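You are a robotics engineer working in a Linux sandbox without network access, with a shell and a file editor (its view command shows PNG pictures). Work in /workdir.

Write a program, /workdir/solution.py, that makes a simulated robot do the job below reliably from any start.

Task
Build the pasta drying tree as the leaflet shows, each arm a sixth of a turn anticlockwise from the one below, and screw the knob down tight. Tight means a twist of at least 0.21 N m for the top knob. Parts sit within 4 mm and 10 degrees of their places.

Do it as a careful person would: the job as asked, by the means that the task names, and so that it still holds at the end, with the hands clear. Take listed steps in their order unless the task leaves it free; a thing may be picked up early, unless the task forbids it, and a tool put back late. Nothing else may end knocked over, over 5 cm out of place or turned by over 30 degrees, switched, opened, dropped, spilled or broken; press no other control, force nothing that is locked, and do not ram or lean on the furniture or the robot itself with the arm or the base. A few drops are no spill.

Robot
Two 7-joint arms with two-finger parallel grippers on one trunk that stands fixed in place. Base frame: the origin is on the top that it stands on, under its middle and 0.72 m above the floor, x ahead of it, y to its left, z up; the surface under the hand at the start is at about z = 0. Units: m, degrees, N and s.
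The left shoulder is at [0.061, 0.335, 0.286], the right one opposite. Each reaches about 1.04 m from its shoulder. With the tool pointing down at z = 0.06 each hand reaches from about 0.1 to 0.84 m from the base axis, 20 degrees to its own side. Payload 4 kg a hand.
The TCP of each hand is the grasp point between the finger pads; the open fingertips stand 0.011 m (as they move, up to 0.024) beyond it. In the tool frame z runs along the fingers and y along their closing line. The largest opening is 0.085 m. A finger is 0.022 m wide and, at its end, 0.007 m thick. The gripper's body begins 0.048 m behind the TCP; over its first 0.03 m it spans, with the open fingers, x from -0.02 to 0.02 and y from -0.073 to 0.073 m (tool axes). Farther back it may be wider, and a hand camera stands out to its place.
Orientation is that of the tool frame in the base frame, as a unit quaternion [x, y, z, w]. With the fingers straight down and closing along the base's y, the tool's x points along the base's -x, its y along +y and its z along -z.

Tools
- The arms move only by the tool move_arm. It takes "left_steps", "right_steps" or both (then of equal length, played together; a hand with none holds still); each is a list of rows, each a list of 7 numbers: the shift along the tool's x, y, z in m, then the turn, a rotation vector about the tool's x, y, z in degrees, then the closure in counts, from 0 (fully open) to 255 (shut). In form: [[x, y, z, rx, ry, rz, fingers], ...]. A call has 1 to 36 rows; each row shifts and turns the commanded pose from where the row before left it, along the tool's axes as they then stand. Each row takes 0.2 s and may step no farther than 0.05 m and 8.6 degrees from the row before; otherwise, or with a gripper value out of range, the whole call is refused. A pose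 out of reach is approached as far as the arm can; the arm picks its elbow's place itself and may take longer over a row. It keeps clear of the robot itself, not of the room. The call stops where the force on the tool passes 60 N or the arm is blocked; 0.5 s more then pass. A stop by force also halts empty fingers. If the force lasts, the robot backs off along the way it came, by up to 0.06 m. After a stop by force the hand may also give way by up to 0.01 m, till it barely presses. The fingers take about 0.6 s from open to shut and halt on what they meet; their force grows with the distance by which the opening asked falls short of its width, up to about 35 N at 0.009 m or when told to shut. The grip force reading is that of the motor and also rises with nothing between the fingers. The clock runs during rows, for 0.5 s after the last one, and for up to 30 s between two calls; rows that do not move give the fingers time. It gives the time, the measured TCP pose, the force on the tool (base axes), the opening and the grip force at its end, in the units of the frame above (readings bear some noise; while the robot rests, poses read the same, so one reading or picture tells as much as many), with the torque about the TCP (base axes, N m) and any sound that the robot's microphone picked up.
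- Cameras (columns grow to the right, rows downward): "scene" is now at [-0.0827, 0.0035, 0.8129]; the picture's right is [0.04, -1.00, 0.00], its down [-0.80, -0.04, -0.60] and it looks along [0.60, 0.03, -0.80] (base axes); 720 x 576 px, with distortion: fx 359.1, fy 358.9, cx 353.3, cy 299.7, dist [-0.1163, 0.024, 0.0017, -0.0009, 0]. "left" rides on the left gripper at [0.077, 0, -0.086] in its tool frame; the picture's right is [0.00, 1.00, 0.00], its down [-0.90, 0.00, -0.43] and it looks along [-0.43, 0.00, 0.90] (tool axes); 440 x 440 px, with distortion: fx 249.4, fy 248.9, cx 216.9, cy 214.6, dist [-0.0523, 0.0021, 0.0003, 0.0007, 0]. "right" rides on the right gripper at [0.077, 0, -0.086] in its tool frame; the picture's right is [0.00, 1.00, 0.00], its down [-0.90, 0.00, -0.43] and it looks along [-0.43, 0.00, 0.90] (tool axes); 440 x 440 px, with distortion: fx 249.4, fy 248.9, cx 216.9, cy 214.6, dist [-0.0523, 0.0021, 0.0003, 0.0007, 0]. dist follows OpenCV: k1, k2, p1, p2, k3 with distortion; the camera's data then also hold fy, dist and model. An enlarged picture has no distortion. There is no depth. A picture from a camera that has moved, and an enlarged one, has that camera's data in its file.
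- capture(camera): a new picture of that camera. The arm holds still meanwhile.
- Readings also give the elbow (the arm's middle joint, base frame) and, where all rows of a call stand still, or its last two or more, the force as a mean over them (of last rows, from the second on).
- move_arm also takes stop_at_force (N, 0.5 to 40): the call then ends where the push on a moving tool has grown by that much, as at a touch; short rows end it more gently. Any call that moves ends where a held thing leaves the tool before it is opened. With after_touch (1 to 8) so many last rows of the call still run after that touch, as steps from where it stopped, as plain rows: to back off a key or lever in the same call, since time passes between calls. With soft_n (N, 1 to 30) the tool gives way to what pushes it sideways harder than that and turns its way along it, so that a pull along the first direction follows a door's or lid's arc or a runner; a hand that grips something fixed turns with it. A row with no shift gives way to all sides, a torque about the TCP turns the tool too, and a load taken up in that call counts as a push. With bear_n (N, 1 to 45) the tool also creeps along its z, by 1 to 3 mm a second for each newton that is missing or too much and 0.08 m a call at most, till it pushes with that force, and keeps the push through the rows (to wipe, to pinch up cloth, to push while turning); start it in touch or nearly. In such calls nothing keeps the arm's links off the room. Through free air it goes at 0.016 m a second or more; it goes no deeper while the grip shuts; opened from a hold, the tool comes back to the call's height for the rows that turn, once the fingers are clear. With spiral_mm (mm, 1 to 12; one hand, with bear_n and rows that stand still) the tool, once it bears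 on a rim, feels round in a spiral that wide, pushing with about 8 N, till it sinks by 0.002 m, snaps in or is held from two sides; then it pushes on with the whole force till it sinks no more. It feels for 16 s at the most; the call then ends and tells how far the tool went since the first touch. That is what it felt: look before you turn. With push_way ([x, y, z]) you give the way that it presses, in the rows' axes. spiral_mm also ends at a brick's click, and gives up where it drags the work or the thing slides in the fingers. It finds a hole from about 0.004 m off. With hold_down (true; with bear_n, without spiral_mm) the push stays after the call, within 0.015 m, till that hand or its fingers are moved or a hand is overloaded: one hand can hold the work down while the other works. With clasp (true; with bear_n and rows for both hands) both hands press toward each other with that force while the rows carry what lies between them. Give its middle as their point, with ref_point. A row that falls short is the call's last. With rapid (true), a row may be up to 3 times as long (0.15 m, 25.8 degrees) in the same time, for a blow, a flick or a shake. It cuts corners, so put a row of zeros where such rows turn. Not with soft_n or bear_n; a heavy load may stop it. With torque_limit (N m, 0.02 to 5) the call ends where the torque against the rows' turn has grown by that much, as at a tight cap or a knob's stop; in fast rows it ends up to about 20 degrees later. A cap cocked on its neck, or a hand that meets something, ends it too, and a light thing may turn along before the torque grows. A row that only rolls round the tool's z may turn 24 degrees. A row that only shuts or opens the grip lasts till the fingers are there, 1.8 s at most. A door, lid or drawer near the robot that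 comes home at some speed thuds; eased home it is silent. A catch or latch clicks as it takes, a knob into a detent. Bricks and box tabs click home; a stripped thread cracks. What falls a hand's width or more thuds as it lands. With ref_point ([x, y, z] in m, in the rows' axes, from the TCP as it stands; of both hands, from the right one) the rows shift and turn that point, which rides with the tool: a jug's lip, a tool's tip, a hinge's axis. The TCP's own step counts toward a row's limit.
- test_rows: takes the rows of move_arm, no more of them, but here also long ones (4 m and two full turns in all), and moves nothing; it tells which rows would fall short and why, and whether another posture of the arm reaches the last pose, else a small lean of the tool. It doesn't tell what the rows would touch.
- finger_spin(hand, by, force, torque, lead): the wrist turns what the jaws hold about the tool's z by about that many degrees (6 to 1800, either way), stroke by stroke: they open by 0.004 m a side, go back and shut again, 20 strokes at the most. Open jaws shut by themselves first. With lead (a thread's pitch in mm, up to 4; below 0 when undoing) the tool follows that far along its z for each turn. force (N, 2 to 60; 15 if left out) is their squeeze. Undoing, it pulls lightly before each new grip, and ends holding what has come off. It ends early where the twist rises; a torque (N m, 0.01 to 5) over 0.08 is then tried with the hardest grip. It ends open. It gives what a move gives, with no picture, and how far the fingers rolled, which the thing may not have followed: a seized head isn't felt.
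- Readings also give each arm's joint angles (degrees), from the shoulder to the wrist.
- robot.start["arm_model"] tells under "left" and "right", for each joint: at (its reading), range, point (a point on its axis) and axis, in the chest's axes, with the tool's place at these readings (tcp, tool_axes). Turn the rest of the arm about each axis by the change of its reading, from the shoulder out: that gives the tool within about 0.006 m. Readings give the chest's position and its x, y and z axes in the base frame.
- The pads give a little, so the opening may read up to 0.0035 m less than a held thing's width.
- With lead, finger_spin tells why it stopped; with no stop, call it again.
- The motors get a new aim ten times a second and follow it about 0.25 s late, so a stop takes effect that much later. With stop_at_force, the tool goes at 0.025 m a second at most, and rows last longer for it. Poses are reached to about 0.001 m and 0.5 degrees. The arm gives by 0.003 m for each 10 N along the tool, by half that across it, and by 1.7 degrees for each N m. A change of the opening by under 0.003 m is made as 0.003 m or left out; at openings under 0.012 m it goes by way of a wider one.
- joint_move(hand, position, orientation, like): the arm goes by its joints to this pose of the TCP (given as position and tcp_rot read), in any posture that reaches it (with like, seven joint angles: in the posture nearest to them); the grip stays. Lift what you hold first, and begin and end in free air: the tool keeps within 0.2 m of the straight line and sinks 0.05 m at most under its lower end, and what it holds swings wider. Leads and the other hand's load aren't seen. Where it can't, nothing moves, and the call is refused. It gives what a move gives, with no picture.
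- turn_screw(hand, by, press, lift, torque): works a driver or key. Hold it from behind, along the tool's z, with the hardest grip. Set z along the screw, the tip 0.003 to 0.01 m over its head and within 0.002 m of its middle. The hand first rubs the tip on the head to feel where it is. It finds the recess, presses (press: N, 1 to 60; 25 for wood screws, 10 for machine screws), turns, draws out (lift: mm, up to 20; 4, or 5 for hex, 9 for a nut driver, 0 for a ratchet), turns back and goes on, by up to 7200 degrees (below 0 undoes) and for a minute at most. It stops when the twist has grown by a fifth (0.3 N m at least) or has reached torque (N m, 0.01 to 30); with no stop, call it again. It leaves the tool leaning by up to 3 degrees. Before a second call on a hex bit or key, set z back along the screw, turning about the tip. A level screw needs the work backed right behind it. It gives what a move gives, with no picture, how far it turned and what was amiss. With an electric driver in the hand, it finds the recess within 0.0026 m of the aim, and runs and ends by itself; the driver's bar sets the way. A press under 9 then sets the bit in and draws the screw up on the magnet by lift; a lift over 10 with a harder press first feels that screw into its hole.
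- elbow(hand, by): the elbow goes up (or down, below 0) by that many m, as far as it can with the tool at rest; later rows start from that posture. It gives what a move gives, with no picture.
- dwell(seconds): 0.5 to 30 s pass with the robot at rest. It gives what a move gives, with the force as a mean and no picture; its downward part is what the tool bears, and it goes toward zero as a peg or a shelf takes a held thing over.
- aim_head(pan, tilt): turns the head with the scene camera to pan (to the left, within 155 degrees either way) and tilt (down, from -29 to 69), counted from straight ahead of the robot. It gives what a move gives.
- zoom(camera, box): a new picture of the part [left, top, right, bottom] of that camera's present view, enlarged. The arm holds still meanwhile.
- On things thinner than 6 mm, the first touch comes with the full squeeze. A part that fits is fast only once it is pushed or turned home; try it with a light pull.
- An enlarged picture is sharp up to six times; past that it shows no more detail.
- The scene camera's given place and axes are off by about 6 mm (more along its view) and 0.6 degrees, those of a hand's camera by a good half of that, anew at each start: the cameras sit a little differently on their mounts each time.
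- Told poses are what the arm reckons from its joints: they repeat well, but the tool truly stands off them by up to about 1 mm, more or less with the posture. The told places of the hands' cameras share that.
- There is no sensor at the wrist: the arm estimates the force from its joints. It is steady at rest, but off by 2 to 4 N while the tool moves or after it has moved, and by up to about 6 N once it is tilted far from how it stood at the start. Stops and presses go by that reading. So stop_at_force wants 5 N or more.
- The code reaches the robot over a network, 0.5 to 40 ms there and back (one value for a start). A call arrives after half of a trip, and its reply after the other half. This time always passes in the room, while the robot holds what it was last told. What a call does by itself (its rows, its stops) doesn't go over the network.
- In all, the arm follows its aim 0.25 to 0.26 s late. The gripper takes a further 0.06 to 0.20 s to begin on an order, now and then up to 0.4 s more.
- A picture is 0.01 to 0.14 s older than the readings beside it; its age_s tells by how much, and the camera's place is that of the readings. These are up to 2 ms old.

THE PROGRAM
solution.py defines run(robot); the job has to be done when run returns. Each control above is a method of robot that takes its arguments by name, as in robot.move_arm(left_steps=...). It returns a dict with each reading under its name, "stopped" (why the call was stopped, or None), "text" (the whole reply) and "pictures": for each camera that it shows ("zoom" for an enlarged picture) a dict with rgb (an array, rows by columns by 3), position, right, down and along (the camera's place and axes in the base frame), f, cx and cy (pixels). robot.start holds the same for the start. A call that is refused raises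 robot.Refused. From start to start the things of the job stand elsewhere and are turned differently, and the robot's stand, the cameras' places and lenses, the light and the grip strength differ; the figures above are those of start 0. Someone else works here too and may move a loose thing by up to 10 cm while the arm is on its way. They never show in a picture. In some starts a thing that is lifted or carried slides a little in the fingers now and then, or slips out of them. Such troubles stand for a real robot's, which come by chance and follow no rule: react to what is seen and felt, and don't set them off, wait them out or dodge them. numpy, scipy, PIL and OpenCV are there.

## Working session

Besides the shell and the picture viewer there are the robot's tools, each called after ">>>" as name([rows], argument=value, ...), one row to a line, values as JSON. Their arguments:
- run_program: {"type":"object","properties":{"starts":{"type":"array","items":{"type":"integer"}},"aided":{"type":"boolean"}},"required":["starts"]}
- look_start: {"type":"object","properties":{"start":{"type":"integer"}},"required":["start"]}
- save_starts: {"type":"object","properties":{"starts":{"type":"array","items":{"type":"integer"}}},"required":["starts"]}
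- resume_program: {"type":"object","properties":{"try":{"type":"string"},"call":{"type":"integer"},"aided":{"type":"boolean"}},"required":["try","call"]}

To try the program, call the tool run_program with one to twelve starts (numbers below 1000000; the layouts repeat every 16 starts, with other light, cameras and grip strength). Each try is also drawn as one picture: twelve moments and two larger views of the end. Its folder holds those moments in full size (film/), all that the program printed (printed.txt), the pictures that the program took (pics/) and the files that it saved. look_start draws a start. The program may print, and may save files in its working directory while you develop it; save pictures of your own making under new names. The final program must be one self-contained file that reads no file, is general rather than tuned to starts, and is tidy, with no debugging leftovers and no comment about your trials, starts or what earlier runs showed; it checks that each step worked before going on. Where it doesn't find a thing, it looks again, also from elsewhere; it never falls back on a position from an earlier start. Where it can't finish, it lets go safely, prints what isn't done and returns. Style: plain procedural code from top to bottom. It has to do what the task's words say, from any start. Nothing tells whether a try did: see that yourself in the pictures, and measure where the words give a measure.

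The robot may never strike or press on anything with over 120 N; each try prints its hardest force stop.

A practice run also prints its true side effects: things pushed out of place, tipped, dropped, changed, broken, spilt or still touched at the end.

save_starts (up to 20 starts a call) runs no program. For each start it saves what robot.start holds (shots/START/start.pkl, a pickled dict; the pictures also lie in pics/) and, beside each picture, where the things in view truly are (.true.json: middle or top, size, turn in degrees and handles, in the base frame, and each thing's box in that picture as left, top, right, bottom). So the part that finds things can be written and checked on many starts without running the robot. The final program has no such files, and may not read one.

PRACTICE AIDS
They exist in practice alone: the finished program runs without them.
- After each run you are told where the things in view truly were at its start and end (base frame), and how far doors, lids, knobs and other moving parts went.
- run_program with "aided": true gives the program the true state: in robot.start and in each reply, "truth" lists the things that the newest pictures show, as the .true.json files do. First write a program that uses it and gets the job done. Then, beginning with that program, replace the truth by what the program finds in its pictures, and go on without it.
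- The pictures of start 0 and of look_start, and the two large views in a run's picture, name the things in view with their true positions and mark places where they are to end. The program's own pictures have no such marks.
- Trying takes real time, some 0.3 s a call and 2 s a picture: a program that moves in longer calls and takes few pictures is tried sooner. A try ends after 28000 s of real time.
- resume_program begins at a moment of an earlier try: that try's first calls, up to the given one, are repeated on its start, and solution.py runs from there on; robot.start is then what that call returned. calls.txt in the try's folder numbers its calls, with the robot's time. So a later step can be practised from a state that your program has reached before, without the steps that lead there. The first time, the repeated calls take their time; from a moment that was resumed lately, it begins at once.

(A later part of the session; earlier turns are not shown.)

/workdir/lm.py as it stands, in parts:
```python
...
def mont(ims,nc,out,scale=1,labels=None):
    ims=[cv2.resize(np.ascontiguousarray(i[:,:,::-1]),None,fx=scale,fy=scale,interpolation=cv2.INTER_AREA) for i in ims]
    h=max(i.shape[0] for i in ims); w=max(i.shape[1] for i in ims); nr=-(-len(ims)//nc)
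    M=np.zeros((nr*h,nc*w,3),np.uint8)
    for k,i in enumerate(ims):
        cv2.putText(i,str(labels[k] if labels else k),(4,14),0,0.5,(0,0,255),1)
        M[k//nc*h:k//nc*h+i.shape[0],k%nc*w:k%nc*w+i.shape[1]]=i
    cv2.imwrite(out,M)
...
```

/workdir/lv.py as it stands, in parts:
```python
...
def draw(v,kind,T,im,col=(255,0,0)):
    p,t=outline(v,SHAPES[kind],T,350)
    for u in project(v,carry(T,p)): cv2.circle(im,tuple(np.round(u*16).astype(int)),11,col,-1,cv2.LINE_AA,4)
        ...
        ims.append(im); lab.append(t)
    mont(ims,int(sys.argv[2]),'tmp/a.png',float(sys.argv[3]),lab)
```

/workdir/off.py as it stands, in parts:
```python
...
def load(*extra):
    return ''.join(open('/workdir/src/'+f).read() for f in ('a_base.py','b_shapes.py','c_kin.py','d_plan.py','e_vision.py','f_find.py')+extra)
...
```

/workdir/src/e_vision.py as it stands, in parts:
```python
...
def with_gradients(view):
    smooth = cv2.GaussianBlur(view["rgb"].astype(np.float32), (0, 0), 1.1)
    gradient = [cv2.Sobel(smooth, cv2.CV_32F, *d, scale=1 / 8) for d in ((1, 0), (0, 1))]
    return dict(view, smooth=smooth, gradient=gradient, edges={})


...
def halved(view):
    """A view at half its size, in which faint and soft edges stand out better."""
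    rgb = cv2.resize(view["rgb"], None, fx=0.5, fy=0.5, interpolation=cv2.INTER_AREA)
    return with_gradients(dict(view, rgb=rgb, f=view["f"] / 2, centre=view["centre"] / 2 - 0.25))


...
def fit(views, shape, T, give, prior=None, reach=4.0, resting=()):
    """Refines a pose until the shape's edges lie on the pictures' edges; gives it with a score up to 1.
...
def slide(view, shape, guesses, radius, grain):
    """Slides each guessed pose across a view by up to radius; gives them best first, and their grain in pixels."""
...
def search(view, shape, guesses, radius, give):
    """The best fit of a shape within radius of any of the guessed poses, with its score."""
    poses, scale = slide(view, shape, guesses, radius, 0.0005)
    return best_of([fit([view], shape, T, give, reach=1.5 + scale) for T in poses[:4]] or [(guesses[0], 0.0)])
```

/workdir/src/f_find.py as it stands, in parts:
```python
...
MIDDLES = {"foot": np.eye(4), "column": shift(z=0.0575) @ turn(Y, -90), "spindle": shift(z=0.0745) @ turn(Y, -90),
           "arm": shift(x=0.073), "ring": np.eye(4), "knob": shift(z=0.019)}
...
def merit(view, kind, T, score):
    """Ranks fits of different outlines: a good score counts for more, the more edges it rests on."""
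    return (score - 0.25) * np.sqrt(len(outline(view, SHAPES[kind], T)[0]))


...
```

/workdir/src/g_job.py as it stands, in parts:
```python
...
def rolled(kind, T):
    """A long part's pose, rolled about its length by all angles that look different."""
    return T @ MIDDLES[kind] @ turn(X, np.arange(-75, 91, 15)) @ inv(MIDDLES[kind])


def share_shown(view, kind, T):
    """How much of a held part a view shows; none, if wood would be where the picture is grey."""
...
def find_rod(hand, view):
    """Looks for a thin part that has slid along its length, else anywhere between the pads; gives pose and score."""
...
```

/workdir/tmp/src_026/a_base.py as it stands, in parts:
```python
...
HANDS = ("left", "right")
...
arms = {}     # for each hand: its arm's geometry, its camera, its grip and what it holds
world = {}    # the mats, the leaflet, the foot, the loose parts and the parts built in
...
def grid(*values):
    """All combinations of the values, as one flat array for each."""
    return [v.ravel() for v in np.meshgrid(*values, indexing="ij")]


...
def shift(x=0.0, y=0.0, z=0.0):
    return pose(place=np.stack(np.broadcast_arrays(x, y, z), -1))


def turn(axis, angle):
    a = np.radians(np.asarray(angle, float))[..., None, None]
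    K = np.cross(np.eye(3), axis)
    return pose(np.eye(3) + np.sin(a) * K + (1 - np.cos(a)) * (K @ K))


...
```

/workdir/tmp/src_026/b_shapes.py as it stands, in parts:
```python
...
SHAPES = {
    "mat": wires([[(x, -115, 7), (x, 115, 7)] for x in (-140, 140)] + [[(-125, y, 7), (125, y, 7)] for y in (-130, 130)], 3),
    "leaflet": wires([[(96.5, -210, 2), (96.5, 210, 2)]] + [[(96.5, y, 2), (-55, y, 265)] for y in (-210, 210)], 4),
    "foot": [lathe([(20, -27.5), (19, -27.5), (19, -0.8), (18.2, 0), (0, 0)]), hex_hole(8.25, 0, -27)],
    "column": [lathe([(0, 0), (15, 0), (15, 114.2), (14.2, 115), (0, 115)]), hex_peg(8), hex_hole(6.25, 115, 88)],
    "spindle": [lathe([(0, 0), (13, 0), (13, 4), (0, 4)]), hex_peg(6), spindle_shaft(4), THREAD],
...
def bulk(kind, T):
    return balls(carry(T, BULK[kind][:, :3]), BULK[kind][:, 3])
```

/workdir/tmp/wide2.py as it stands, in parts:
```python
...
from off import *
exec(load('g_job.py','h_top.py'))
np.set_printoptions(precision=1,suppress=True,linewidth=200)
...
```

>>> run_program(starts=[101,103,105,108,110,99,97,109,106,124])

```text
start 101: the program ran to its end; ended at 815 s after 411 calls; force stops 0; side effects: none; picture: runs/029_start101/film.png
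truly, at the start (base frame, m): pasta tree foot middle [0.541, 0.078, 0.027], turned 165.0 degrees; wooden column middle [0.479, 0.311, 0.023], turned 87.0 degrees; hex spindle middle [0.478, 0.38, 0.022], turned 87.0 degrees; drying arm middle [0.492, -0.348, 0.015], turned -180.0 degrees; spacer ring middle [0.605, 0.313, 0.015], turned 170.0 degrees; drying arm middle [0.458, -0.304, 0.015], turned 0.0 degrees; spacer ring middle [0.334, 0.416, 0.012], turned 61.0 degrees; drying arm middle [0.492, -0.262, 0.015], turned -180.0 degrees; spacer ring middle [0.524, 0.243, 0.007], turned 6.0 degrees; drying arm middle [0.458, -0.218, 0.015], turned 0.0 degrees; spacer ring middle [0.372, 0.294, 0.015], turned -12.0 degrees; drying arm middle [0.625, -0.126, 0.012], turned 74.0 degrees; spacer ring middle [0.581, 0.248, 0.007], turned 73.0 degrees; drying arm middle [0.458, -0.132, 0.015], turned 0.0 degrees; top knob middle [0.591, 0.501, 0.027], turned -57.0 degrees; pasta tree leaflet middle [0.2, 0.018, 0.133], turned 86.0 degrees
truly, at the end (base frame, m): pasta tree foot middle [0.541, 0.078, 0.027], turned 165.0 degrees; wooden column middle [0.54, 0.078, 0.098], turned 167.0 degrees; hex spindle middle [0.54, 0.078, 0.243], turned 168.0 degrees; drying arm middle [0.488, 0.027, 0.319], turned -135.0 degrees; spacer ring middle [0.54, 0.079, 0.249], turned 135.0 degrees; drying arm middle [0.471, 0.1, 0.291], turned 163.0 degrees; spacer ring middle [0.541, 0.077, 0.305], turned -74.0 degrees; drying arm middle [0.521, 0.149, 0.263], turned 105.0 degrees; spacer ring middle [0.541, 0.078, 0.193], turned 28.0 degrees; drying arm middle [0.59, 0.132, 0.235], turned 47.0 degrees; spacer ring middle [0.541, 0.078, 0.277], turned 0.0 degrees; drying arm middle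 [0.612, 0.063, 0.207], turned -12.0 degrees; spacer ring middle [0.541, 0.078, 0.221], turned 66.0 degrees; drying arm middle [0.564, 0.01, 0.179], turned -71.0 degrees; top knob middle [0.54, 0.078, 0.345], turned -168.0 degrees; spindle board middle [0.48, 0.406, 0.012], turned 87.0 degrees
The tree is built and its knob is tight.

start 103: the program ran to its end; ended at 869 s after 451 calls; force stops 0; side effects: none; picture: runs/029_start103/film.png
truly, at the start (base frame, m): pasta tree foot middle [0.544, 0.091, 0.027], turned 173.0 degrees; wooden column middle [0.499, 0.305, 0.023], turned 93.0 degrees; hex spindle middle [0.49, 0.374, 0.022], turned 93.0 degrees; drying arm middle [0.51, -0.345, 0.015], turned -177.0 degrees; spacer ring middle [0.402, 0.247, 0.007], turned 35.0 degrees; drying arm middle [0.474, -0.304, 0.015], turned 3.0 degrees; spacer ring middle [0.635, 0.479, 0.011], turned -18.0 degrees; drying arm middle [0.506, -0.259, 0.015], turned -177.0 degrees; spacer ring middle [0.375, 0.306, 0.015], turned -125.0 degrees; drying arm middle [0.47, -0.218, 0.015], turned 3.0 degrees; spacer ring middle [0.324, 0.531, 0.007], turned 177.0 degrees; drying arm middle [0.622, -0.187, 0.014], turned -95.0 degrees; spacer ring middle [0.368, 0.441, 0.015], turned -14.0 degrees; drying arm middle [0.466, -0.132, 0.015], turned 3.0 degrees; top knob middle [0.444, 0.525, 0.027], turned -2.0 degrees; arm board middle [0.488, -0.239, 0.004], turned 93.0 degrees
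truly, at the end (base frame, m): pasta tree foot middle [0.544, 0.091, 0.027], turned 173.0 degrees; wooden column middle [0.544, 0.091, 0.098], turned 172.0 degrees; hex spindle middle [0.544, 0.092, 0.243], turned 174.0 degrees; drying arm middle [0.499, 0.034, 0.319], turned -129.0 degrees; spacer ring middle [0.543, 0.091, 0.193], turned 1.0 degrees; drying arm middle [0.472, 0.104, 0.291], turned 170.0 degrees; spacer ring middle [0.544, 0.091, 0.277], turned -82.0 degrees; drying arm middle [0.517, 0.159, 0.263], turned 112.0 degrees; spacer ring middle [0.544, 0.091, 0.221], turned -113.0 degrees; drying arm middle [0.586, 0.151, 0.235], turned 55.0 degrees; spacer ring middle [0.544, 0.091, 0.305], turned 17.0 degrees; drying arm middle [0.576, 0.026, 0.179], turned -65.0 degrees; spacer ring middle [0.544, 0.091, 0.249], turned -90.0 degrees; drying arm middle [0.617, 0.085, 0.207], turned -5.0 degrees; top knob middle [0.544, 0.092, 0.345], turned -44.0 degrees; arm board middle [0.488, -0.239, 0.004], turned 93.0 degrees
Setback: no clear way for the arm.
Setback: a move was stopped (stopped (right hand): the held thing left the tool; the commanded pose is now the measured one).
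The tree is built and its knob is tight.

start 105: the program ran to its end; ended at 846 s after 425 calls; force stops 0; side effects: none; picture: runs/029_start105/film.png
truly, at the start (base frame, m): pasta tree foot middle [0.534, -0.041, 0.027], turned 29.0 degrees; wooden column middle [0.48, 0.185, 0.023], turned 95.0 degrees; hex spindle middle [0.47, 0.253, 0.022], turned 95.0 degrees; drying arm middle [0.403, -0.477, 0.012], turned -165.0 degrees; spacer ring middle [0.608, 0.381, 0.012], turned -70.0 degrees; drying arm middle [0.454, -0.406, 0.015], turned -3.0 degrees; spacer ring middle [0.446, 0.378, 0.015], turned 32.0 degrees; drying arm middle [0.49, -0.365, 0.015], turned 177.0 degrees; spacer ring middle [0.501, 0.317, 0.015], turned -94.0 degrees; drying arm middle [0.458, -0.32, 0.015], turned -3.0 degrees; spacer ring middle [0.414, 0.32, 0.015], turned -16.0 degrees; drying arm middle [0.494, -0.279, 0.015], turned 177.0 degrees; spacer ring middle [0.384, 0.409, 0.012], turned -149.0 degrees; drying arm middle [0.462, -0.234, 0.015], turned -3.0 degrees; top knob middle [0.358, 0.352, 0.027], turned -131.0 degrees; spindle board middle [0.468, 0.278, 0.012], turned 95.0 degrees
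truly, at the end (base frame, m): pasta tree foot middle [0.534, -0.041, 0.027], turned 29.0 degrees; wooden column middle [0.533, -0.041, 0.098], turned 28.0 degrees; hex spindle middle [0.533, -0.041, 0.243], turned 152.0 degrees; drying arm middle [0.468, -0.074, 0.319], turned -153.0 degrees; spacer ring middle [0.533, -0.041, 0.249], turned -100.0 degrees; drying arm middle [0.473, 0.0, 0.291], turned 146.0 degrees; spacer ring middle [0.533, -0.041, 0.277], turned -27.0 degrees; drying arm middle [0.535, 0.032, 0.263], turned 88.0 degrees; spacer ring middle [0.533, -0.041, 0.193], turned -131.0 degrees; drying arm middle [0.597, -0.004, 0.235], turned 30.0 degrees; spacer ring middle [0.534, -0.041, 0.221], turned 1.0 degrees; drying arm middle [0.597, -0.077, 0.207], turned -30.0 degrees; spacer ring middle [0.534, -0.041, 0.305], turned 122.0 degrees; drying arm middle [0.537, -0.114, 0.179], turned -88.0 degrees; top knob middle [0.533, -0.041, 0.344], turned 72.0 degrees; arm board middle [0.474, -0.342, 0.004], turned 87.0 degrees
The tree is built and its knob is tight.

start 108: the program ran to its end; ended at 866 s after 437 calls; force stops 0; side effects: none; picture: runs/029_start108/film.png
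truly, at the start (base frame, m): pasta tree foot middle [0.576, 0.11, 0.027], turned -1.0 degrees; wooden column middle [0.545, 0.349, 0.023], turned 88.0 degrees; hex spindle middle [0.543, 0.419, 0.022], turned 88.0 degrees; drying arm middle [0.562, -0.298, 0.015], turned 180.0 degrees; spacer ring middle [0.68, 0.362, 0.015], turned -168.0 degrees; drying arm middle [0.528, -0.255, 0.015], turned 0.0 degrees; spacer ring middle [0.682, 0.496, 0.015], turned 173.0 degrees; drying arm middle [0.562, -0.212, 0.015], turned 180.0 degrees; spacer ring middle [0.468, 0.57, 0.015], turned 95.0 degrees; drying arm middle [0.529, -0.169, 0.015], turned 0.0 degrees; spacer ring middle [0.617, 0.545, 0.015], turned 180.0 degrees; drying arm middle [0.563, -0.126, 0.015], turned 180.0 degrees; spacer ring middle [0.428, 0.475, 0.015], turned 80.0 degrees; drying arm middle [0.529, -0.083, 0.015], turned 0.0 degrees; top knob middle [0.388, 0.218, 0.015], turned -77.0 degrees; arm board middle [0.546, -0.191, 0.004], turned 90.0 degrees
truly, at the end (base frame, m): pasta tree foot middle [0.576, 0.11, 0.027], turned -1.0 degrees; wooden column middle [0.576, 0.11, 0.098], turned -177.0 degrees; hex spindle middle [0.576, 0.109, 0.243], turned -176.0 degrees; drying arm middle [0.536, 0.048, 0.319], turned -123.0 degrees; spacer ring middle [0.577, 0.109, 0.193], turned -172.0 degrees; drying arm middle [0.503, 0.114, 0.291], turned 177.0 degrees; spacer ring middle [0.575, 0.11, 0.249], turned 122.0 degrees; drying arm middle [0.54, 0.173, 0.263], turned 119.0 degrees; spacer ring middle [0.576, 0.11, 0.305], turned -17.0 degrees; drying arm middle [0.609, 0.174, 0.235], turned 62.0 degrees; spacer ring middle [0.575, 0.109, 0.277], turned 131.0 degrees; drying arm middle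 [0.649, 0.114, 0.207], turned 3.0 degrees; spacer ring middle [0.575, 0.11, 0.221], turned 19.0 degrees; drying arm middle [0.618, 0.049, 0.179], turned -55.0 degrees; top knob middle [0.576, 0.109, 0.345], turned 19.0 degrees
Setback: the knob does not go on.
The tree is built and its knob is tight.

start 110: the program ran to its end; ended at 885 s after 447 calls; force stops 0; side effects: none; picture: runs/029_start110/film.png
truly, at the start (base frame, m): pasta tree foot middle [0.59, 0.147, 0.027], turned 160.0 degrees; wooden column middle [0.53, 0.346, 0.023], turned 90.0 degrees; hex spindle middle [0.525, 0.415, 0.022], turned 90.0 degrees; drying arm middle [0.535, -0.31, 0.015], turned 175.0 degrees; spacer ring middle [0.661, 0.321, 0.015], turned 72.0 degrees; drying arm middle [0.505, -0.264, 0.015], turned -5.0 degrees; spacer ring middle [0.378, 0.387, 0.012], turned -48.0 degrees; drying arm middle [0.543, -0.225, 0.015], turned 175.0 degrees; spacer ring middle [0.61, 0.301, 0.012], turned -20.0 degrees; drying arm middle [0.514, -0.179, 0.015], turned -5.0 degrees; spacer ring middle [0.495, 0.55, 0.015], turned 10.0 degrees; drying arm middle [0.552, -0.139, 0.015], turned 175.0 degrees; spacer ring middle [0.375, 0.582, 0.007], turned -83.0 degrees; drying arm middle [0.522, -0.093, 0.015], turned -5.0 degrees; top knob middle [0.68, 0.586, 0.019], turned 2.0 degrees; spindle board middle [0.525, 0.44, 0.012], turned 90.0 degrees
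truly, at the end (base frame, m): pasta tree foot middle [0.59, 0.147, 0.027], turned 160.0 degrees; wooden column middle [0.59, 0.147, 0.098], turned -143.0 degrees; hex spindle middle [0.59, 0.147, 0.243], turned 162.0 degrees; drying arm middle [0.531, 0.103, 0.319], turned -143.0 degrees; spacer ring middle [0.591, 0.148, 0.221], turned 40.0 degrees; drying arm middle [0.524, 0.178, 0.291], turned 155.0 degrees; spacer ring middle [0.59, 0.147, 0.249], turned -161.0 degrees; drying arm middle [0.58, 0.22, 0.263], turned 97.0 degrees; spacer ring middle [0.589, 0.147, 0.193], turned -17.0 degrees; drying arm middle [0.646, 0.195, 0.235], turned 40.0 degrees; spacer ring middle [0.59, 0.147, 0.277], turned -34.0 degrees; drying arm middle [0.659, 0.124, 0.207], turned -19.0 degrees; spacer ring middle [0.59, 0.147, 0.305], turned -150.0 degrees; drying arm middle [0.606, 0.076, 0.179], turned -77.0 degrees; top knob middle [0.59, 0.147, 0.345], turned -90.0 degrees; arm board middle [0.529, -0.202, 0.004], turned 85.0 degrees
The tree is built and its knob is tight.

start 99: the program ran to its end; ended at 868 s after 449 calls; force stops 0; side effects: none; picture: runs/029_start99/film.png
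truly, at the start (base frame, m): pasta tree foot middle [0.594, 0.073, 0.027], turned 3.0 degrees; wooden column middle [0.516, 0.346, 0.023], turned 80.0 degrees; hex spindle middle [0.524, 0.415, 0.022], turned 80.0 degrees; drying arm middle [0.493, -0.335, 0.015], turned -175.0 degrees; spacer ring middle [0.492, 0.47, 0.015], turned -51.0 degrees; drying arm middle [0.528, -0.247, 0.015], turned 1.0 degrees; spacer ring middle [0.667, 0.388, 0.013], turned 28.0 degrees; drying arm middle [0.675, -0.282, 0.007], turned -90.0 degrees; spacer ring middle [0.563, 0.511, 0.015], turned 10.0 degrees; drying arm middle [0.502, -0.197, 0.015], turned 2.0 degrees; spacer ring middle [0.628, 0.329, 0.015], turned -118.0 degrees; drying arm middle [0.534, -0.153, 0.015], turned -178.0 degrees; spacer ring middle [0.68, 0.432, 0.011], turned 62.0 degrees; drying arm middle [0.499, -0.111, 0.015], turned 2.0 degrees; top knob middle [0.516, 0.563, 0.027], turned -138.0 degrees; spindle board middle [0.528, 0.439, 0.012], turned 80.0 degrees
truly, at the end (base frame, m): pasta tree foot middle [0.594, 0.073, 0.027], turned 3.0 degrees; wooden column middle [0.594, 0.073, 0.098], turned 180.0 degrees; hex spindle middle [0.594, 0.073, 0.243], turned -175.0 degrees; drying arm middle [0.555, 0.134, 0.319], turned 122.0 degrees; spacer ring middle [0.594, 0.073, 0.277], turned -99.0 degrees; drying arm middle [0.628, 0.137, 0.291], turned 62.0 degrees; spacer ring middle [0.594, 0.072, 0.221], turned -23.0 degrees; drying arm middle [0.635, 0.012, 0.235], turned -56.0 degrees; spacer ring middle [0.594, 0.072, 0.305], turned -44.0 degrees; drying arm middle [0.667, 0.077, 0.263], turned 3.0 degrees; spacer ring middle [0.594, 0.073, 0.193], turned -101.0 degrees; drying arm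 middle [0.521, 0.066, 0.179], turned -175.0 degrees; spacer ring middle [0.594, 0.073, 0.249], turned 17.0 degrees; drying arm middle [0.563, 0.006, 0.207], turned -115.0 degrees; top knob middle [0.594, 0.073, 0.345], turned 74.0 degrees; arm board middle [0.52, -0.218, 0.004], turned 92.0 degrees
The tree is built and its knob is tight.

start 97: the program ran to its end; ended at 916 s after 455 calls; force stops 0; side effects: none; picture: runs/029_start97/film.png
truly, at the start (base frame, m): pasta tree foot middle [0.45, 0.075, 0.027], turned 90.0 degrees; wooden column middle [0.48, 0.296, 0.023], turned 90.0 degrees; hex spindle middle [0.475, 0.365, 0.022], turned 90.0 degrees; drying arm middle [0.528, -0.358, 0.013], turned 169.0 degrees; spacer ring middle [0.329, 0.281, 0.012], turned -24.0 degrees; drying arm middle [0.468, -0.29, 0.015], turned -3.0 degrees; spacer ring middle [0.532, 0.249, 0.011], turned 13.0 degrees; drying arm middle [0.504, -0.249, 0.015], turned 177.0 degrees; spacer ring middle [0.345, 0.352, 0.015], turned -19.0 degrees; drying arm middle [0.473, -0.204, 0.015], turned -3.0 degrees; spacer ring middle [0.601, 0.536, 0.007], turned -172.0 degrees; drying arm middle [0.639, -0.135, 0.013], turned 58.0 degrees; spacer ring middle [0.33, 0.472, 0.013], turned 48.0 degrees; drying arm middle [0.482, -0.141, 0.015], turned 10.0 degrees; top knob middle [0.572, 0.471, 0.027], turned -90.0 degrees; arm board middle [0.488, -0.226, 0.004], turned 87.0 degrees
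truly, at the end (base frame, m): pasta tree foot middle [0.45, 0.075, 0.027], turned 90.0 degrees; wooden column middle [0.45, 0.075, 0.098], turned 154.0 degrees; hex spindle middle [0.45, 0.075, 0.243], turned 154.0 degrees; drying arm middle [0.387, 0.112, 0.319], turned 149.0 degrees; spacer ring middle [0.45, 0.075, 0.221], turned 78.0 degrees; drying arm middle [0.453, 0.148, 0.291], turned 87.0 degrees; spacer ring middle [0.449, 0.074, 0.193], turned 28.0 degrees; drying arm middle [0.513, 0.111, 0.263], turned 29.0 degrees; spacer ring middle [0.451, 0.075, 0.249], turned 2.0 degrees; drying arm middle [0.454, 0.002, 0.207], turned -87.0 degrees; spacer ring middle [0.45, 0.074, 0.305], turned -171.0 degrees; drying arm middle [0.515, 0.041, 0.235], turned -27.0 degrees; spacer ring middle [0.45, 0.074, 0.277], turned -128.0 degrees; drying arm middle [0.39, 0.033, 0.179], turned -145.0 degrees; top knob middle [0.45, 0.075, 0.345], turned 117.0 degrees; arm board middle [0.488, -0.226, 0.004], turned 87.0 degrees
The tree is built and its knob is tight.

start 109: the program ran to its end; ended at 990 s after 502 calls; force stops 0; side effects: none; picture: runs/029_start109/film.png
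truly, at the start (base frame, m): pasta tree foot middle [0.274, 0.267, 0.027], turned -109.0 degrees; wooden column middle [0.247, 0.481, 0.023], turned 95.0 degrees; hex spindle middle [0.236, 0.549, 0.022], turned 95.0 degrees; drying arm middle [0.19, -0.224, 0.007], turned 177.0 degrees; drying arm middle [0.354, -0.131, 0.014], turned -3.0 degrees; spacer ring middle [0.372, 0.687, 0.012], turned -71.0 degrees; drying arm middle [0.265, -0.076, 0.015], turned -178.0 degrees; spacer ring middle [0.377, 0.616, 0.013], turned 162.0 degrees; drying arm middle [0.229, -0.034, 0.015], turned 2.0 degrees; drying arm middle [0.261, 0.01, 0.015], turned -178.0 degrees; spacer ring middle [0.091, 0.63, 0.015], turned 124.0 degrees; drying arm middle [0.226, 0.052, 0.015], turned 2.0 degrees; top knob middle [0.027, 0.707, 0.019], turned -144.0 degrees; spindle board middle [0.235, 0.574, 0.012], turned 95.0 degrees; arm board middle [0.247, -0.055, 0.004], turned 92.0 degrees
truly, at the end (base frame, m): pasta tree foot middle [0.274, 0.267, 0.027], turned -109.0 degrees; wooden column middle [0.274, 0.267, 0.098], turned 128.0 degrees; hex spindle middle [0.274, 0.267, 0.243], turned -167.0 degrees; drying arm middle [0.249, 0.198, 0.319], turned -110.0 degrees; spacer ring middle [0.274, 0.268, 0.221], turned -155.0 degrees; drying arm middle [0.201, 0.257, 0.291], turned -172.0 degrees; spacer ring middle [0.274, 0.267, 0.305], turned -169.0 degrees; drying arm middle [0.226, 0.323, 0.263], turned 130.0 degrees; spacer ring middle [0.273, 0.268, 0.249], turned 79.0 degrees; drying arm middle [0.296, 0.337, 0.235], turned 72.0 degrees; spacer ring middle [0.273, 0.267, 0.193], turned -67.0 degrees; drying arm middle [0.345, 0.283, 0.207], turned 12.0 degrees; spacer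 ring middle [0.274, 0.267, 0.277], turned 58.0 degrees; drying arm middle [0.325, 0.216, 0.179], turned -45.0 degrees; top knob middle [0.274, 0.267, 0.345], turned 159.0 degrees; spindle board middle [0.235, 0.572, 0.012], turned 95.0 degrees
Setback: the fingers did not close on the ring.
Setback: a move was refused (it found no way there; nothing moved).
The tree is built and its knob is tight.

start 106: the program ran to its end; ended at 947 s after 502 calls; force stops 0; side effects: none; picture: runs/029_start106/film.png
truly, at the start (base frame, m): pasta tree foot middle [0.577, 0.098, 0.027], turned 80.0 degrees; wooden column middle [0.53, 0.346, 0.023], turned 90.0 degrees; hex spindle middle [0.525, 0.415, 0.022], turned 90.0 degrees; drying arm middle [0.589, -0.285, 0.015], turned -179.0 degrees; spacer ring middle [0.59, 0.294, 0.007], turned 31.0 degrees; drying arm middle [0.554, -0.243, 0.015], turned 1.0 degrees; spacer ring middle [0.501, 0.577, 0.012], turned -62.0 degrees; drying arm middle [0.587, -0.199, 0.015], turned -179.0 degrees; spacer ring middle [0.656, 0.409, 0.015], turned 13.0 degrees; drying arm middle [0.552, -0.157, 0.015], turned 1.0 degrees; spacer ring middle [0.368, 0.409, 0.007], turned -32.0 degrees; drying arm middle [0.585, -0.113, 0.015], turned -179.0 degrees; spacer ring middle [0.671, 0.484, 0.013], turned 67.0 degrees; drying arm middle [0.55, -0.071, 0.015], turned 1.0 degrees; top knob middle [0.373, 0.575, 0.019], turned 109.0 degrees; spindle board middle [0.525, 0.44, 0.012], turned 90.0 degrees
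truly, at the end (base frame, m): pasta tree foot middle [0.577, 0.098, 0.027], turned 80.0 degrees; wooden column middle [0.577, 0.098, 0.098], turned -159.0 degrees; hex spindle middle [0.577, 0.098, 0.243], turned 142.0 degrees; drying arm middle [0.507, 0.077, 0.319], turned -163.0 degrees; spacer ring middle [0.577, 0.097, 0.193], turned 44.0 degrees; drying arm middle [0.525, 0.149, 0.291], turned 136.0 degrees; spacer ring middle [0.577, 0.098, 0.305], turned -144.0 degrees; drying arm middle [0.592, 0.169, 0.263], turned 78.0 degrees; spacer ring middle [0.578, 0.097, 0.221], turned -6.0 degrees; drying arm middle [0.646, 0.123, 0.235], turned 20.0 degrees; spacer ring middle [0.578, 0.098, 0.249], turned 156.0 degrees; drying arm middle [0.634, 0.053, 0.207], turned -38.0 degrees; spacer ring middle [0.577, 0.098, 0.277], turned 77.0 degrees; drying arm middle [0.568, 0.026, 0.179], turned -97.0 degrees; top knob middle [0.577, 0.098, 0.345], turned 24.0 degrees; arm board middle [0.569, -0.178, 0.004], turned 91.0 degrees
Setback: the ring has shifted in the fingers.
The tree is built and its knob is tight.

start 124: the program ran to its end; ended at 872 s after 437 calls; force stops 0; side effects: none; picture: runs/029_start124/film.png
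truly, at the start (base frame, m): pasta tree foot middle [0.576, 0.109, 0.027], turned -1.0 degrees; wooden column middle [0.545, 0.349, 0.023], turned 88.0 degrees; hex spindle middle [0.543, 0.418, 0.022], turned 88.0 degrees; drying arm middle [0.562, -0.298, 0.015], turned 180.0 degrees; spacer ring middle [0.681, 0.362, 0.015], turned -168.0 degrees; drying arm middle [0.528, -0.255, 0.015], turned 0.0 degrees; spacer ring middle [0.682, 0.496, 0.015], turned 173.0 degrees; drying arm middle [0.562, -0.212, 0.015], turned 180.0 degrees; spacer ring middle [0.468, 0.569, 0.015], turned 95.0 degrees; drying arm middle [0.529, -0.169, 0.015], turned 0.0 degrees; spacer ring middle [0.618, 0.545, 0.015], turned 180.0 degrees; drying arm middle [0.563, -0.126, 0.015], turned 180.0 degrees; spacer ring middle [0.428, 0.475, 0.015], turned 80.0 degrees; drying arm middle [0.529, -0.083, 0.015], turned 0.0 degrees; top knob middle [0.388, 0.218, 0.015], turned -77.0 degrees; arm board middle [0.546, -0.191, 0.004], turned 90.0 degrees
truly, at the end (base frame, m): pasta tree foot middle [0.576, 0.109, 0.027], turned -1.0 degrees; wooden column middle [0.576, 0.109, 0.098], turned 178.0 degrees; hex spindle middle [0.576, 0.109, 0.243], turned -177.0 degrees; drying arm middle [0.535, 0.049, 0.319], turned -124.0 degrees; spacer ring middle [0.575, 0.109, 0.193], turned 153.0 degrees; drying arm middle [0.503, 0.116, 0.291], turned 175.0 degrees; spacer ring middle [0.576, 0.109, 0.249], turned 130.0 degrees; drying arm middle [0.542, 0.174, 0.263], turned 117.0 degrees; spacer ring middle [0.576, 0.11, 0.305], turned 53.0 degrees; drying arm middle [0.61, 0.174, 0.235], turned 62.0 degrees; spacer ring middle [0.575, 0.109, 0.277], turned 125.0 degrees; drying arm middle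 [0.649, 0.113, 0.207], turned 2.0 degrees; spacer ring middle [0.576, 0.11, 0.221], turned -21.0 degrees; drying arm middle [0.616, 0.048, 0.179], turned -57.0 degrees; top knob middle [0.576, 0.109, 0.345], turned -178.0 degrees; spindle board middle [0.545, 0.445, 0.012], turned 88.0 degrees
The tree is built and its knob is tight.
```

```bash
cd /workdir && for s in 103 108 109 106; do echo == $s; grep -v refused runs/029_start$s/trace.txt | grep -B3 -A5 '!!' | cut -c1-150; done; grep -c refused runs/029_*/trace.txt
```

```text
== 103
[328 488] lower right rest 0.9 gap 0.0273 F [2.4, -0.6, 5.5] 
[331 491] look_on_tree #95 arm 0.73 [ 0.6 -0.   2.3] lean 3.7 head -0.5
[331 491] add_next_part === 11 arm cpu 76
[332 492] !! travel no clear way for the arm
[334 496] hover left [0.32 0.54 0.  ]
[336 496] identify #97 0.76 ring [323.6 531.    7. ] lean 0.0 head 53.7
[337 496] identify #98 0.34 ring [147.1 689.3  13.1] lean 84.3 head 2.0
[338 496] identify #99 0.74 knob [443.9 525.2   8. ] lean 0.0 head -3.7
[338 496] survey done
--
[372 560] close_on right arm grip 0 gap 0.0276 toolz [ 0.73  0.31 -0.62] F [0.5, -0.9, 1.8]
[375 562] check_load #105 right 0.78 [10.3  3.  17.6] lean 128.0 head -159.9
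[381 574] STOP joint_move stopped (right hand): the held thing left the tool; the commanded pose is now the measured one
[381 576] !! travel a move was stopped (stopped (right hand): the held thing left the tool; the commanded pose is now the measured one)
[384 582] hover right [ 0.52 -0.17  0.  ]
[386 582] identify #107 0.76 arm [ 482.3 -178.    15. ] lean 0.0 head -123.9
[386 582] survey done
[392 596] identify #108 0.78 arm [ 482.4 -176.7   15. ] lean 0.0 head -123.9
[395 600] close_on right arm grip 0 gap 0.0276 toolz [ 0.19  0.77 -0.62] F [-1.1, -4.1, -0.8]
== 108
[400 620] check_load #98 left 0.56 [-2.8 -1.3 27.9] lean 174.6 head 8.4
[400 620] sight_seat #98 knob tip 0.48 moved [ 0.2 -0.3  0. ] lean 0.0 head -0.0 aim 0.0
[403 623] lower left rest 8.8 gap 0.0309 F [-0.4, -0.1, 1.0] stopped in row 5 (left hand): the force on the tool changed 
[404 624] !! fit_part the knob does not go on
[406 626] survey done
[408 629] check_load #99 left 0.56 [-0.8  0.1 29.6] lean 172.9 head 3.9
[408 629] sight_seat #99 knob tip 0.52 moved [-0.3  0.6  0. ] lean 0.0 head 0.0 aim 0.0
[411 633] lower left rest 5.7 gap 0.0313 F [0.3, 0.5, 2.1] stopped in row 2 (left hand): the force on the tool changed 
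[411 633] add_next_part === 14 knob cpu 75
== 109
[132 164] look_on_tree #65 arm 0.72 [0.4 0.3 1.3] lean 4.1 head 0.4
[132 164] add_next_part === 3 arm cpu 62
[136 172] identify #66 0.73 ring [125.1 399.4   7. ] lean 0.0 head -19.0
[142 179] !! close_on the fingers did not close on the ring
[144 185] hover left [0.13 0.41 0.  ]
[146 185] identify #68 0.77 ring [ 53.1 431.1   7. ] lean 0.0 head 5.6
[146 185] survey done
[150 194] identify #69 0.65 ring [ 53.5 431.3   7. ] lean 0.0 head 1.9
[153 199] close_on left ring grip 0 gap 0.0249 toolz [-0.12 -0.78 -0.62] F [1.1, 1.2, 0.1]
== 106
[268 383] close_on left ring grip 0 gap 0.0232 toolz [-0.79  0.01 -0.62] F [2.3, -1.1, 1.4]
[270 384] check_load #95 left 0.68 [10.7 -2.7 17.6] lean 127.7 head 167.2
[274 392] check_load #96 left 0.61 [ 7.3 -1.8 20.3] lean 140.2 head 166.5
[274 392] !! sight_seat the ring has shifted in the fingers
[275 393] survey done
[285 416] check_load #97 left 0.79 [ 9.3 -1.7 17.7] lean 128.7 head 164.4
[288 420] close_on right ring grip 0 gap 0.0249 toolz [ 0.53  0.71 -0.46] F [-1.1, 1.7, 1.3]
[291 422] check_load #98 right 0.73 [  3.6 -11.7 -18.4] lean 51.1 head 108.2
[291 422] hand_over done
runs/029_start101/trace.txt:1
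runs/029_start103/trace.txt:2
runs/029_start105/trace.txt:5
runs/029_start106/trace.txt:2
runs/029_start108/trace.txt:3
runs/029_start109/trace.txt:4
runs/029_start110/trace.txt:3
runs/029_start124/trace.txt:1
runs/029_start97/trace.txt:3
runs/029_start99/trace.txt:2
```

```bash
cd /workdir && (timeout 560 python3 tmp/wide2.py slide 029 > tmp/w1.txt 2>&1 & timeout 560 python3 tmp/wide2.py swing 029 > tmp/w2.txt 2>&1; wait); cat tmp/w1.txt tmp/w2.txt
```

```text
029_start101 58 arm slide other 1.1s score 0.74 err 50
029_start101 85 arm slide other 1.1s score 0.72 err 87
029_start103 54 arm slide other 0.9s score 0.63 err 83
029_start103 76 arm slide other 1.1s score 0.70 err 85
029_start105 52 arm slide other 0.8s score 0.73 err 29
029_start105 74 arm slide other 1.5s score 0.69 err 43
029_start106 67 arm slide other 1.3s score 0.71 err 70
029_start106 78 arm slide other 1.5s score 0.70 err 60
029_start106 103 arm slide other 1.2s score 0.75 err 41
029_start108 52 arm slide other 1.3s score 0.71 err 55
029_start109 108 arm slide other 1.6s score 0.69 err 36
029_start110 59 arm slide other 2.1s score 0.71 err 63
029_start110 81 arm slide other 5.6s score 0.72 err 102
029_start124 51 arm slide other 1.1s score 0.76 err 20
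('slide', 'other') 30 good 16
029_start101 58 arm swing other 1.4s score 0.67 err 75
029_start101 85 arm swing other 1.2s score 0.70 err 154
029_start103 54 arm swing other 2.2s score 0.69 err 61
029_start103 65 arm swing other 1.1s score 0.64 err 137
029_start103 76 arm swing other 0.7s score 0.77 err 150
029_start105 52 arm swing other 0.8s score 0.64 err 148
029_start105 63 arm swing other 1.1s score 0.78 err 96
029_start105 74 arm swing other 3.2s score 0.72 err 36
029_start106 67 arm swing other 1.0s score 0.69 err 156
029_start106 78 arm swing other 1.3s score 0.77 err 92
029_start106 89 arm swing other 3.8s score 0.73 err 135
029_start106 103 arm swing other 1.2s score 0.80 err 114
029_start106 116 arm swing other 3.3s score 0.77 err 78
029_start108 52 arm swing other 0.4s score 0.73 err 108
029_start108 63 arm swing other 4.4s score 0.55 err 153
029_start108 82 arm swing other 1.1s score 0.73 err 119
029_start109 108 arm swing other 0.7s score 0.77 err 107
029_start110 59 arm swing other 0.6s score 0.64 err 84
029_start110 70 arm swing other 1.0s score 0.62 err 117
029_start110 81 arm swing other 1.3s score 0.65 err 87
029_start110 92 arm swing other 1.4s score 0.74 err 109
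029_start124 51 arm swing other 2.5s score 0.64 err 138
029_start124 62 arm swing other 1.5s score 0.67 err 107
029_start124 81 arm swing other 7.5s score 0.86 err 90
029_start97 71 arm swing other 0.8s score 0.65 err 121
029_start97 82 arm swing other 5.8s score 0.77 err 102
029_start99 77 arm swing other 2.2s score 0.69 err 170
029_start99 89 arm swing other 1.2s score 0.67 err 129
029_start99 100 arm swing other 0.6s score 0.69 err 118
('swing', 'other') 30 good 1
```

```bash
cd /workdir && cat > tmp/mkrod.py <<'EOF'
import sys,time; sys.path.insert(0,'/workdir')
from off import *
D=[]
for run in sorted(glob.glob('runs/029*'))+glob.glob('runs/027*')+glob.glob('runs/028*'):
    L=pickle.load(open(f'{run}/log.pkl','rb')); w=pickle.loads(list(pickle.load(open(f'{run}/states.pkl','rb')).values())[-1])[0]
    for i,l in enumerate(L):
        if 'rod' in l and l['rod']['score']>=.6 and l['hand']!=l['rod']['hand'] and (run[5:8],i)!=('028',3):
            own=next((L[j] for j in (i-1,i+1) if j<len(L) and 'rod' in L[j] and L[j]['hand']==l['rod']['hand']),None)
            close=next(L[j] for j in range(i-1,0,-1) if L[j]['fits'])
            D.append((run[5:],i,l,own,close,w))
pickle.dump(D,open('tmp/rod.pkl','wb')); print(len(D))
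EOF
python3 tmp/mkrod.py; cat > tmp/wide3.py <<'EOF'
import sys,time; sys.path.insert(0,'/workdir')
from off import *
exec(load('g_job.py','h_top.py'))
import lv
if len(sys.argv)>2: exec(open(sys.argv[2]).read())
np.set_printoptions(precision=1,suppress=True,linewidth=200)
rng=np.random.default_rng(0); res={}; ims=[]; lab=[]; tt=time.time()
for run,i,l,own,close,w in pickle.load(open('tmp/rod.pkl','rb')):
    world.update(w); lv.world.update(w); r=l['rod']; h=r['hand']; T0=l['hands'][HANDS.index(h)][0]; kind=r['kind']
    tool=lambda hand:T0; pads=T0@shift(z=.018); mode=sys.argv[1]
    M=r['T']@MIDDLES[kind]; x=(inv(M)@pads)[0,3]
    while True:
        d=rng.choice([-1,1])*rng.uniform(.025,.08)
        if abs(x-d)<.065: break
    E=M@shift(x=d)@inv(MIDDLES[kind])
    if mode=='swing': E=pads@turn(Y,rng.choice([-1,1])*rng.uniform(40,90))@inv(pads)@E
    arms[h]=dict(load=dict(kind=kind,held=inv(T0)@E)); t=time.time(); OWN=with_gradients(own)
    T,s=find_rod(h,with_gradients(l))
    err=999 if T is None else norm(bulk(kind,T)[:,:3]-bulk(kind,r['T'])[:,:3],axis=1).max()*1e3
    res.setdefault(mode,[]).append((round(err),round(float(s),2)))
    if err>20 and len(ims)<8:
        im=l['rgb'].copy(); lv.draw(l,kind,r['T'],im,(0,255,0))
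        if T is not None: lv.draw(l,kind,T,im,(255,0,0))
        ims.append(im); lab.append('%s %d %.2f'%(run[9:],i,s))
for k,v in res.items(): print(k,len(v),'good',sorted(s for e,s in v if e<=20),'bad',sorted((s,e) for e,s in v if e>20),'%.0fs'%(time.time()-tt))
if ims: lv.mont(ims,4,'tmp/a.png',.8,lab)
EOF
python3 tmp/wide3.py slide
```

```text
34
slide 34 good [0.64, 0.66, 0.66, 0.7, 0.7, 0.72, 0.72, 0.72, 0.73, 0.73, 0.73, 0.76, 0.76, 0.76, 0.76, 0.76, 0.77, 0.78, 0.79, 0.8] bad [(0.63, 83), (0.69, 36), (0.69, 43), (0.7, 60), (0.7, 85), (0.71, 55), (0.71, 63), (0.71, 70), (0.72, 87), (0.72, 102), (0.73, 29), (0.74, 50), (0.75, 41), (0.77, 47)] 42s
```

View /workdir/tmp/a.png

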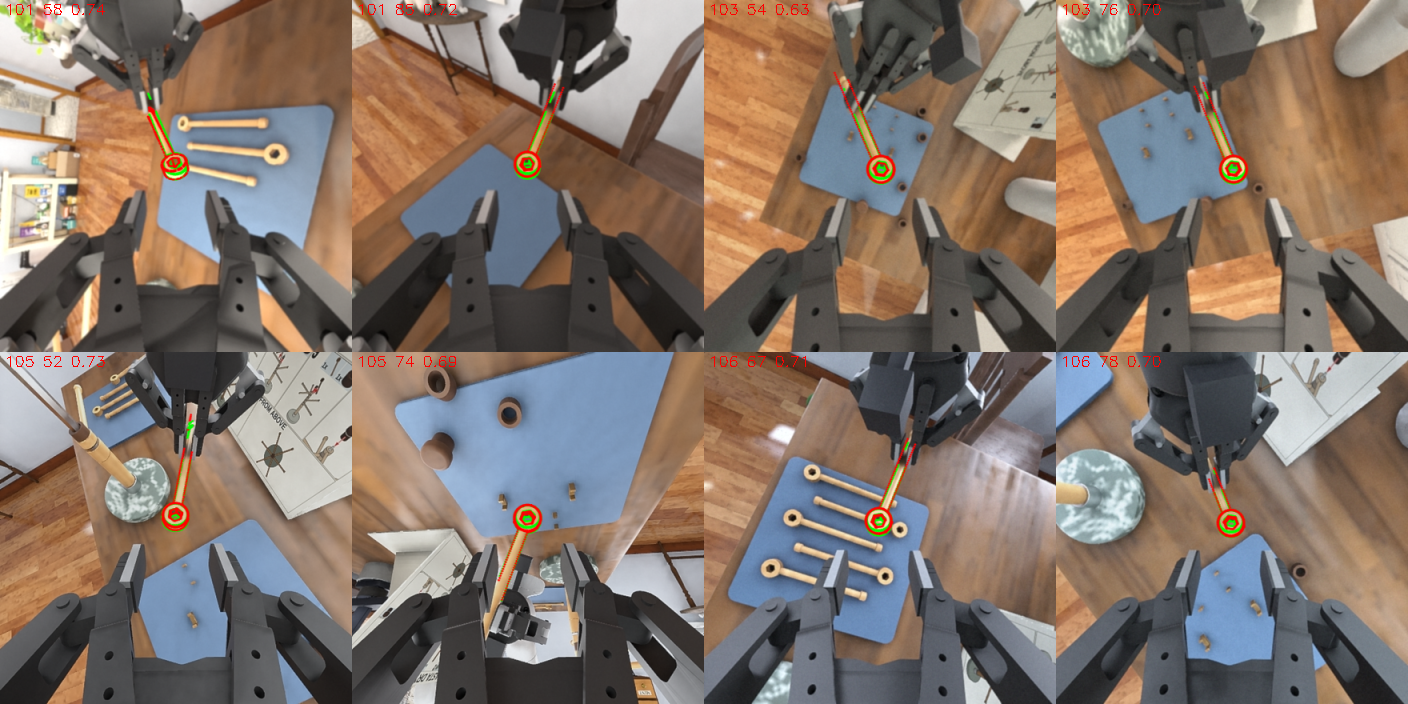

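```bash
cd /workdir && cat > tmp/v1.py <<'EOF'
def find_rod(hand, view):
    load, pads = arms[hand]["load"], tool(hand) @ shift(z=0.018)
    kind, middle = load["kind"], tool(hand) @ load["held"] @ MIDDLES[load["kind"]]
    slid = middle @ shift(x=(inv(middle) @ pads)[0, 3] + np.arange(-0.07, 0.07, 0.004))
    swing, along, roll = grid(np.arange(0, 360, 4), np.arange(-0.066, 0.067, 0.012), [0, 90])
    best, give = (None, 0.0), (0.001, 0.001, 0.5, 0.5)
    for middles in (slid, pads @ turn(Y, swing) @ shift(x=along) @ turn(X, roll)):
        guesses = middles @ inv(MIDDLES[kind])
        shown = np.array([share_shown(view, kind, T) for T in guesses])
        groups = [guesses[(shown > least) & (shown <= most)] for least, most in ((0.15, 0.3), (0.3, 0.5), (0.5, 1))]
        poses = [T for group in groups if len(group) for T in slide(halved(view), SHAPES[kind], group, 0.006, 0.0005)[0][:4]]
        fits = [search(view, SHAPES[kind], rolled(kind, fit([view], SHAPES[kind], T, give)[0]), 0.002, give) for T in poses]
        best = max(fits + [best], key=lambda f: merit(view, kind, *f) if f[1] else 0)
        if best[1] > 0.66:
            break
    return best
EOF
(python3 tmp/wide3.py slide tmp/v1.py > tmp/w1.txt & python3 tmp/wide3.py swing tmp/v1.py > tmp/w2.txt; wait); cat tmp/w1.txt tmp/w2.txt
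```

```text
slide 34 good [0.63, 0.66, 0.67, 0.68, 0.7, 0.71, 0.71, 0.72, 0.72, 0.72, 0.72, 0.73, 0.74, 0.75, 0.76, 0.77, 0.77, 0.77, 0.77, 0.77, 0.78, 0.78, 0.78, 0.78, 0.79, 0.79, 0.79, 0.79, 0.79, 0.79, 0.8, 0.81, 0.83, 0.85] bad [] 67s
swing 34 good [0.53, 0.72, 0.73, 0.74, 0.75, 0.75, 0.77, 0.77, 0.78, 0.78, 0.78, 0.79] bad [(0.42, 50), (0.46, 84), (0.49, 129), (0.5, 134), (0.54, 125), (0.56, 125), (0.57, 81), (0.58, 62), (0.59, 124), (0.61, 180), (0.65, 118), (0.65, 129), (0.66, 236), (0.68, 113), (0.71, 92), (0.73, 106), (0.73, 137), (0.74, 144), (0.75, 115), (0.77, 126), (0.78, 115), (0.8, 89)] 241s
```

```bash
cd /workdir && cat > tmp/v2.py <<'EOF'
def find_rod(hand, view):
    load, pads = arms[hand]["load"], tool(hand) @ shift(z=0.018)
    kind, middle = load["kind"], tool(hand) @ load["held"] @ MIDDLES[load["kind"]]
    slid = middle @ shift(x=(inv(middle) @ pads)[0, 3] + np.arange(-0.07, 0.07, 0.004))
    swing, roll = grid(np.arange(0, 360, 3), [0, 90])
    groups = [slid] + [pads @ turn(Y, swing) @ shift(x=along) @ turn(X, roll) for along in np.arange(-0.066, 0.067, 0.012)]
    fits, give, small = [], (0.001, 0.001, 0.5, 0.5), halved(view)
    for middles in groups:
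        guesses = np.array([T for T in middles @ inv(MIDDLES[kind]) if share_shown(view, kind, T) > 0.25])
        for T in slide(small, SHAPES[kind], guesses, 0.006, 0.0005)[0][:4] if len(guesses) else ():
            fits.append(fit([view], SHAPES[kind], T, give))
    fits = sorted(fits, key=lambda f: -merit(view, kind, *f))[:6]
    fits = [search(view, SHAPES[kind], rolled(kind, T), 0.002, give) for T, _ in fits]
    return max(fits, key=lambda f: merit(view, kind, *f), default=(None, 0.0))
EOF
(python3 tmp/wide3.py slide tmp/v2.py > tmp/w1.txt & sleep 5; python3 tmp/wide3.py swing tmp/v2.py > tmp/w2.txt; wait); cat tmp/w1.txt tmp/w2.txt
```

```text
slide 34 good [0.63, 0.66, 0.67, 0.68, 0.7, 0.71, 0.71, 0.72, 0.72, 0.72, 0.73, 0.74, 0.75, 0.76, 0.77, 0.77, 0.77, 0.77, 0.77, 0.78, 0.78, 0.78, 0.78, 0.79, 0.79, 0.79, 0.79, 0.79, 0.79, 0.8, 0.81, 0.83, 0.85] bad [(0.83, 111)] 304s
swing 34 good [0.63, 0.66, 0.71, 0.71, 0.72, 0.73, 0.74, 0.74, 0.75, 0.75, 0.77, 0.77, 0.77, 0.78, 0.78, 0.78, 0.78, 0.79, 0.79, 0.79, 0.8] bad [(0.45, 43), (0.5, 147), (0.59, 147), (0.6, 37), (0.7, 111), (0.7, 123), (0.74, 96), (0.77, 126), (0.78, 114), (0.78, 122), (0.78, 124), (0.8, 89), (0.83, 111)] 294s
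```

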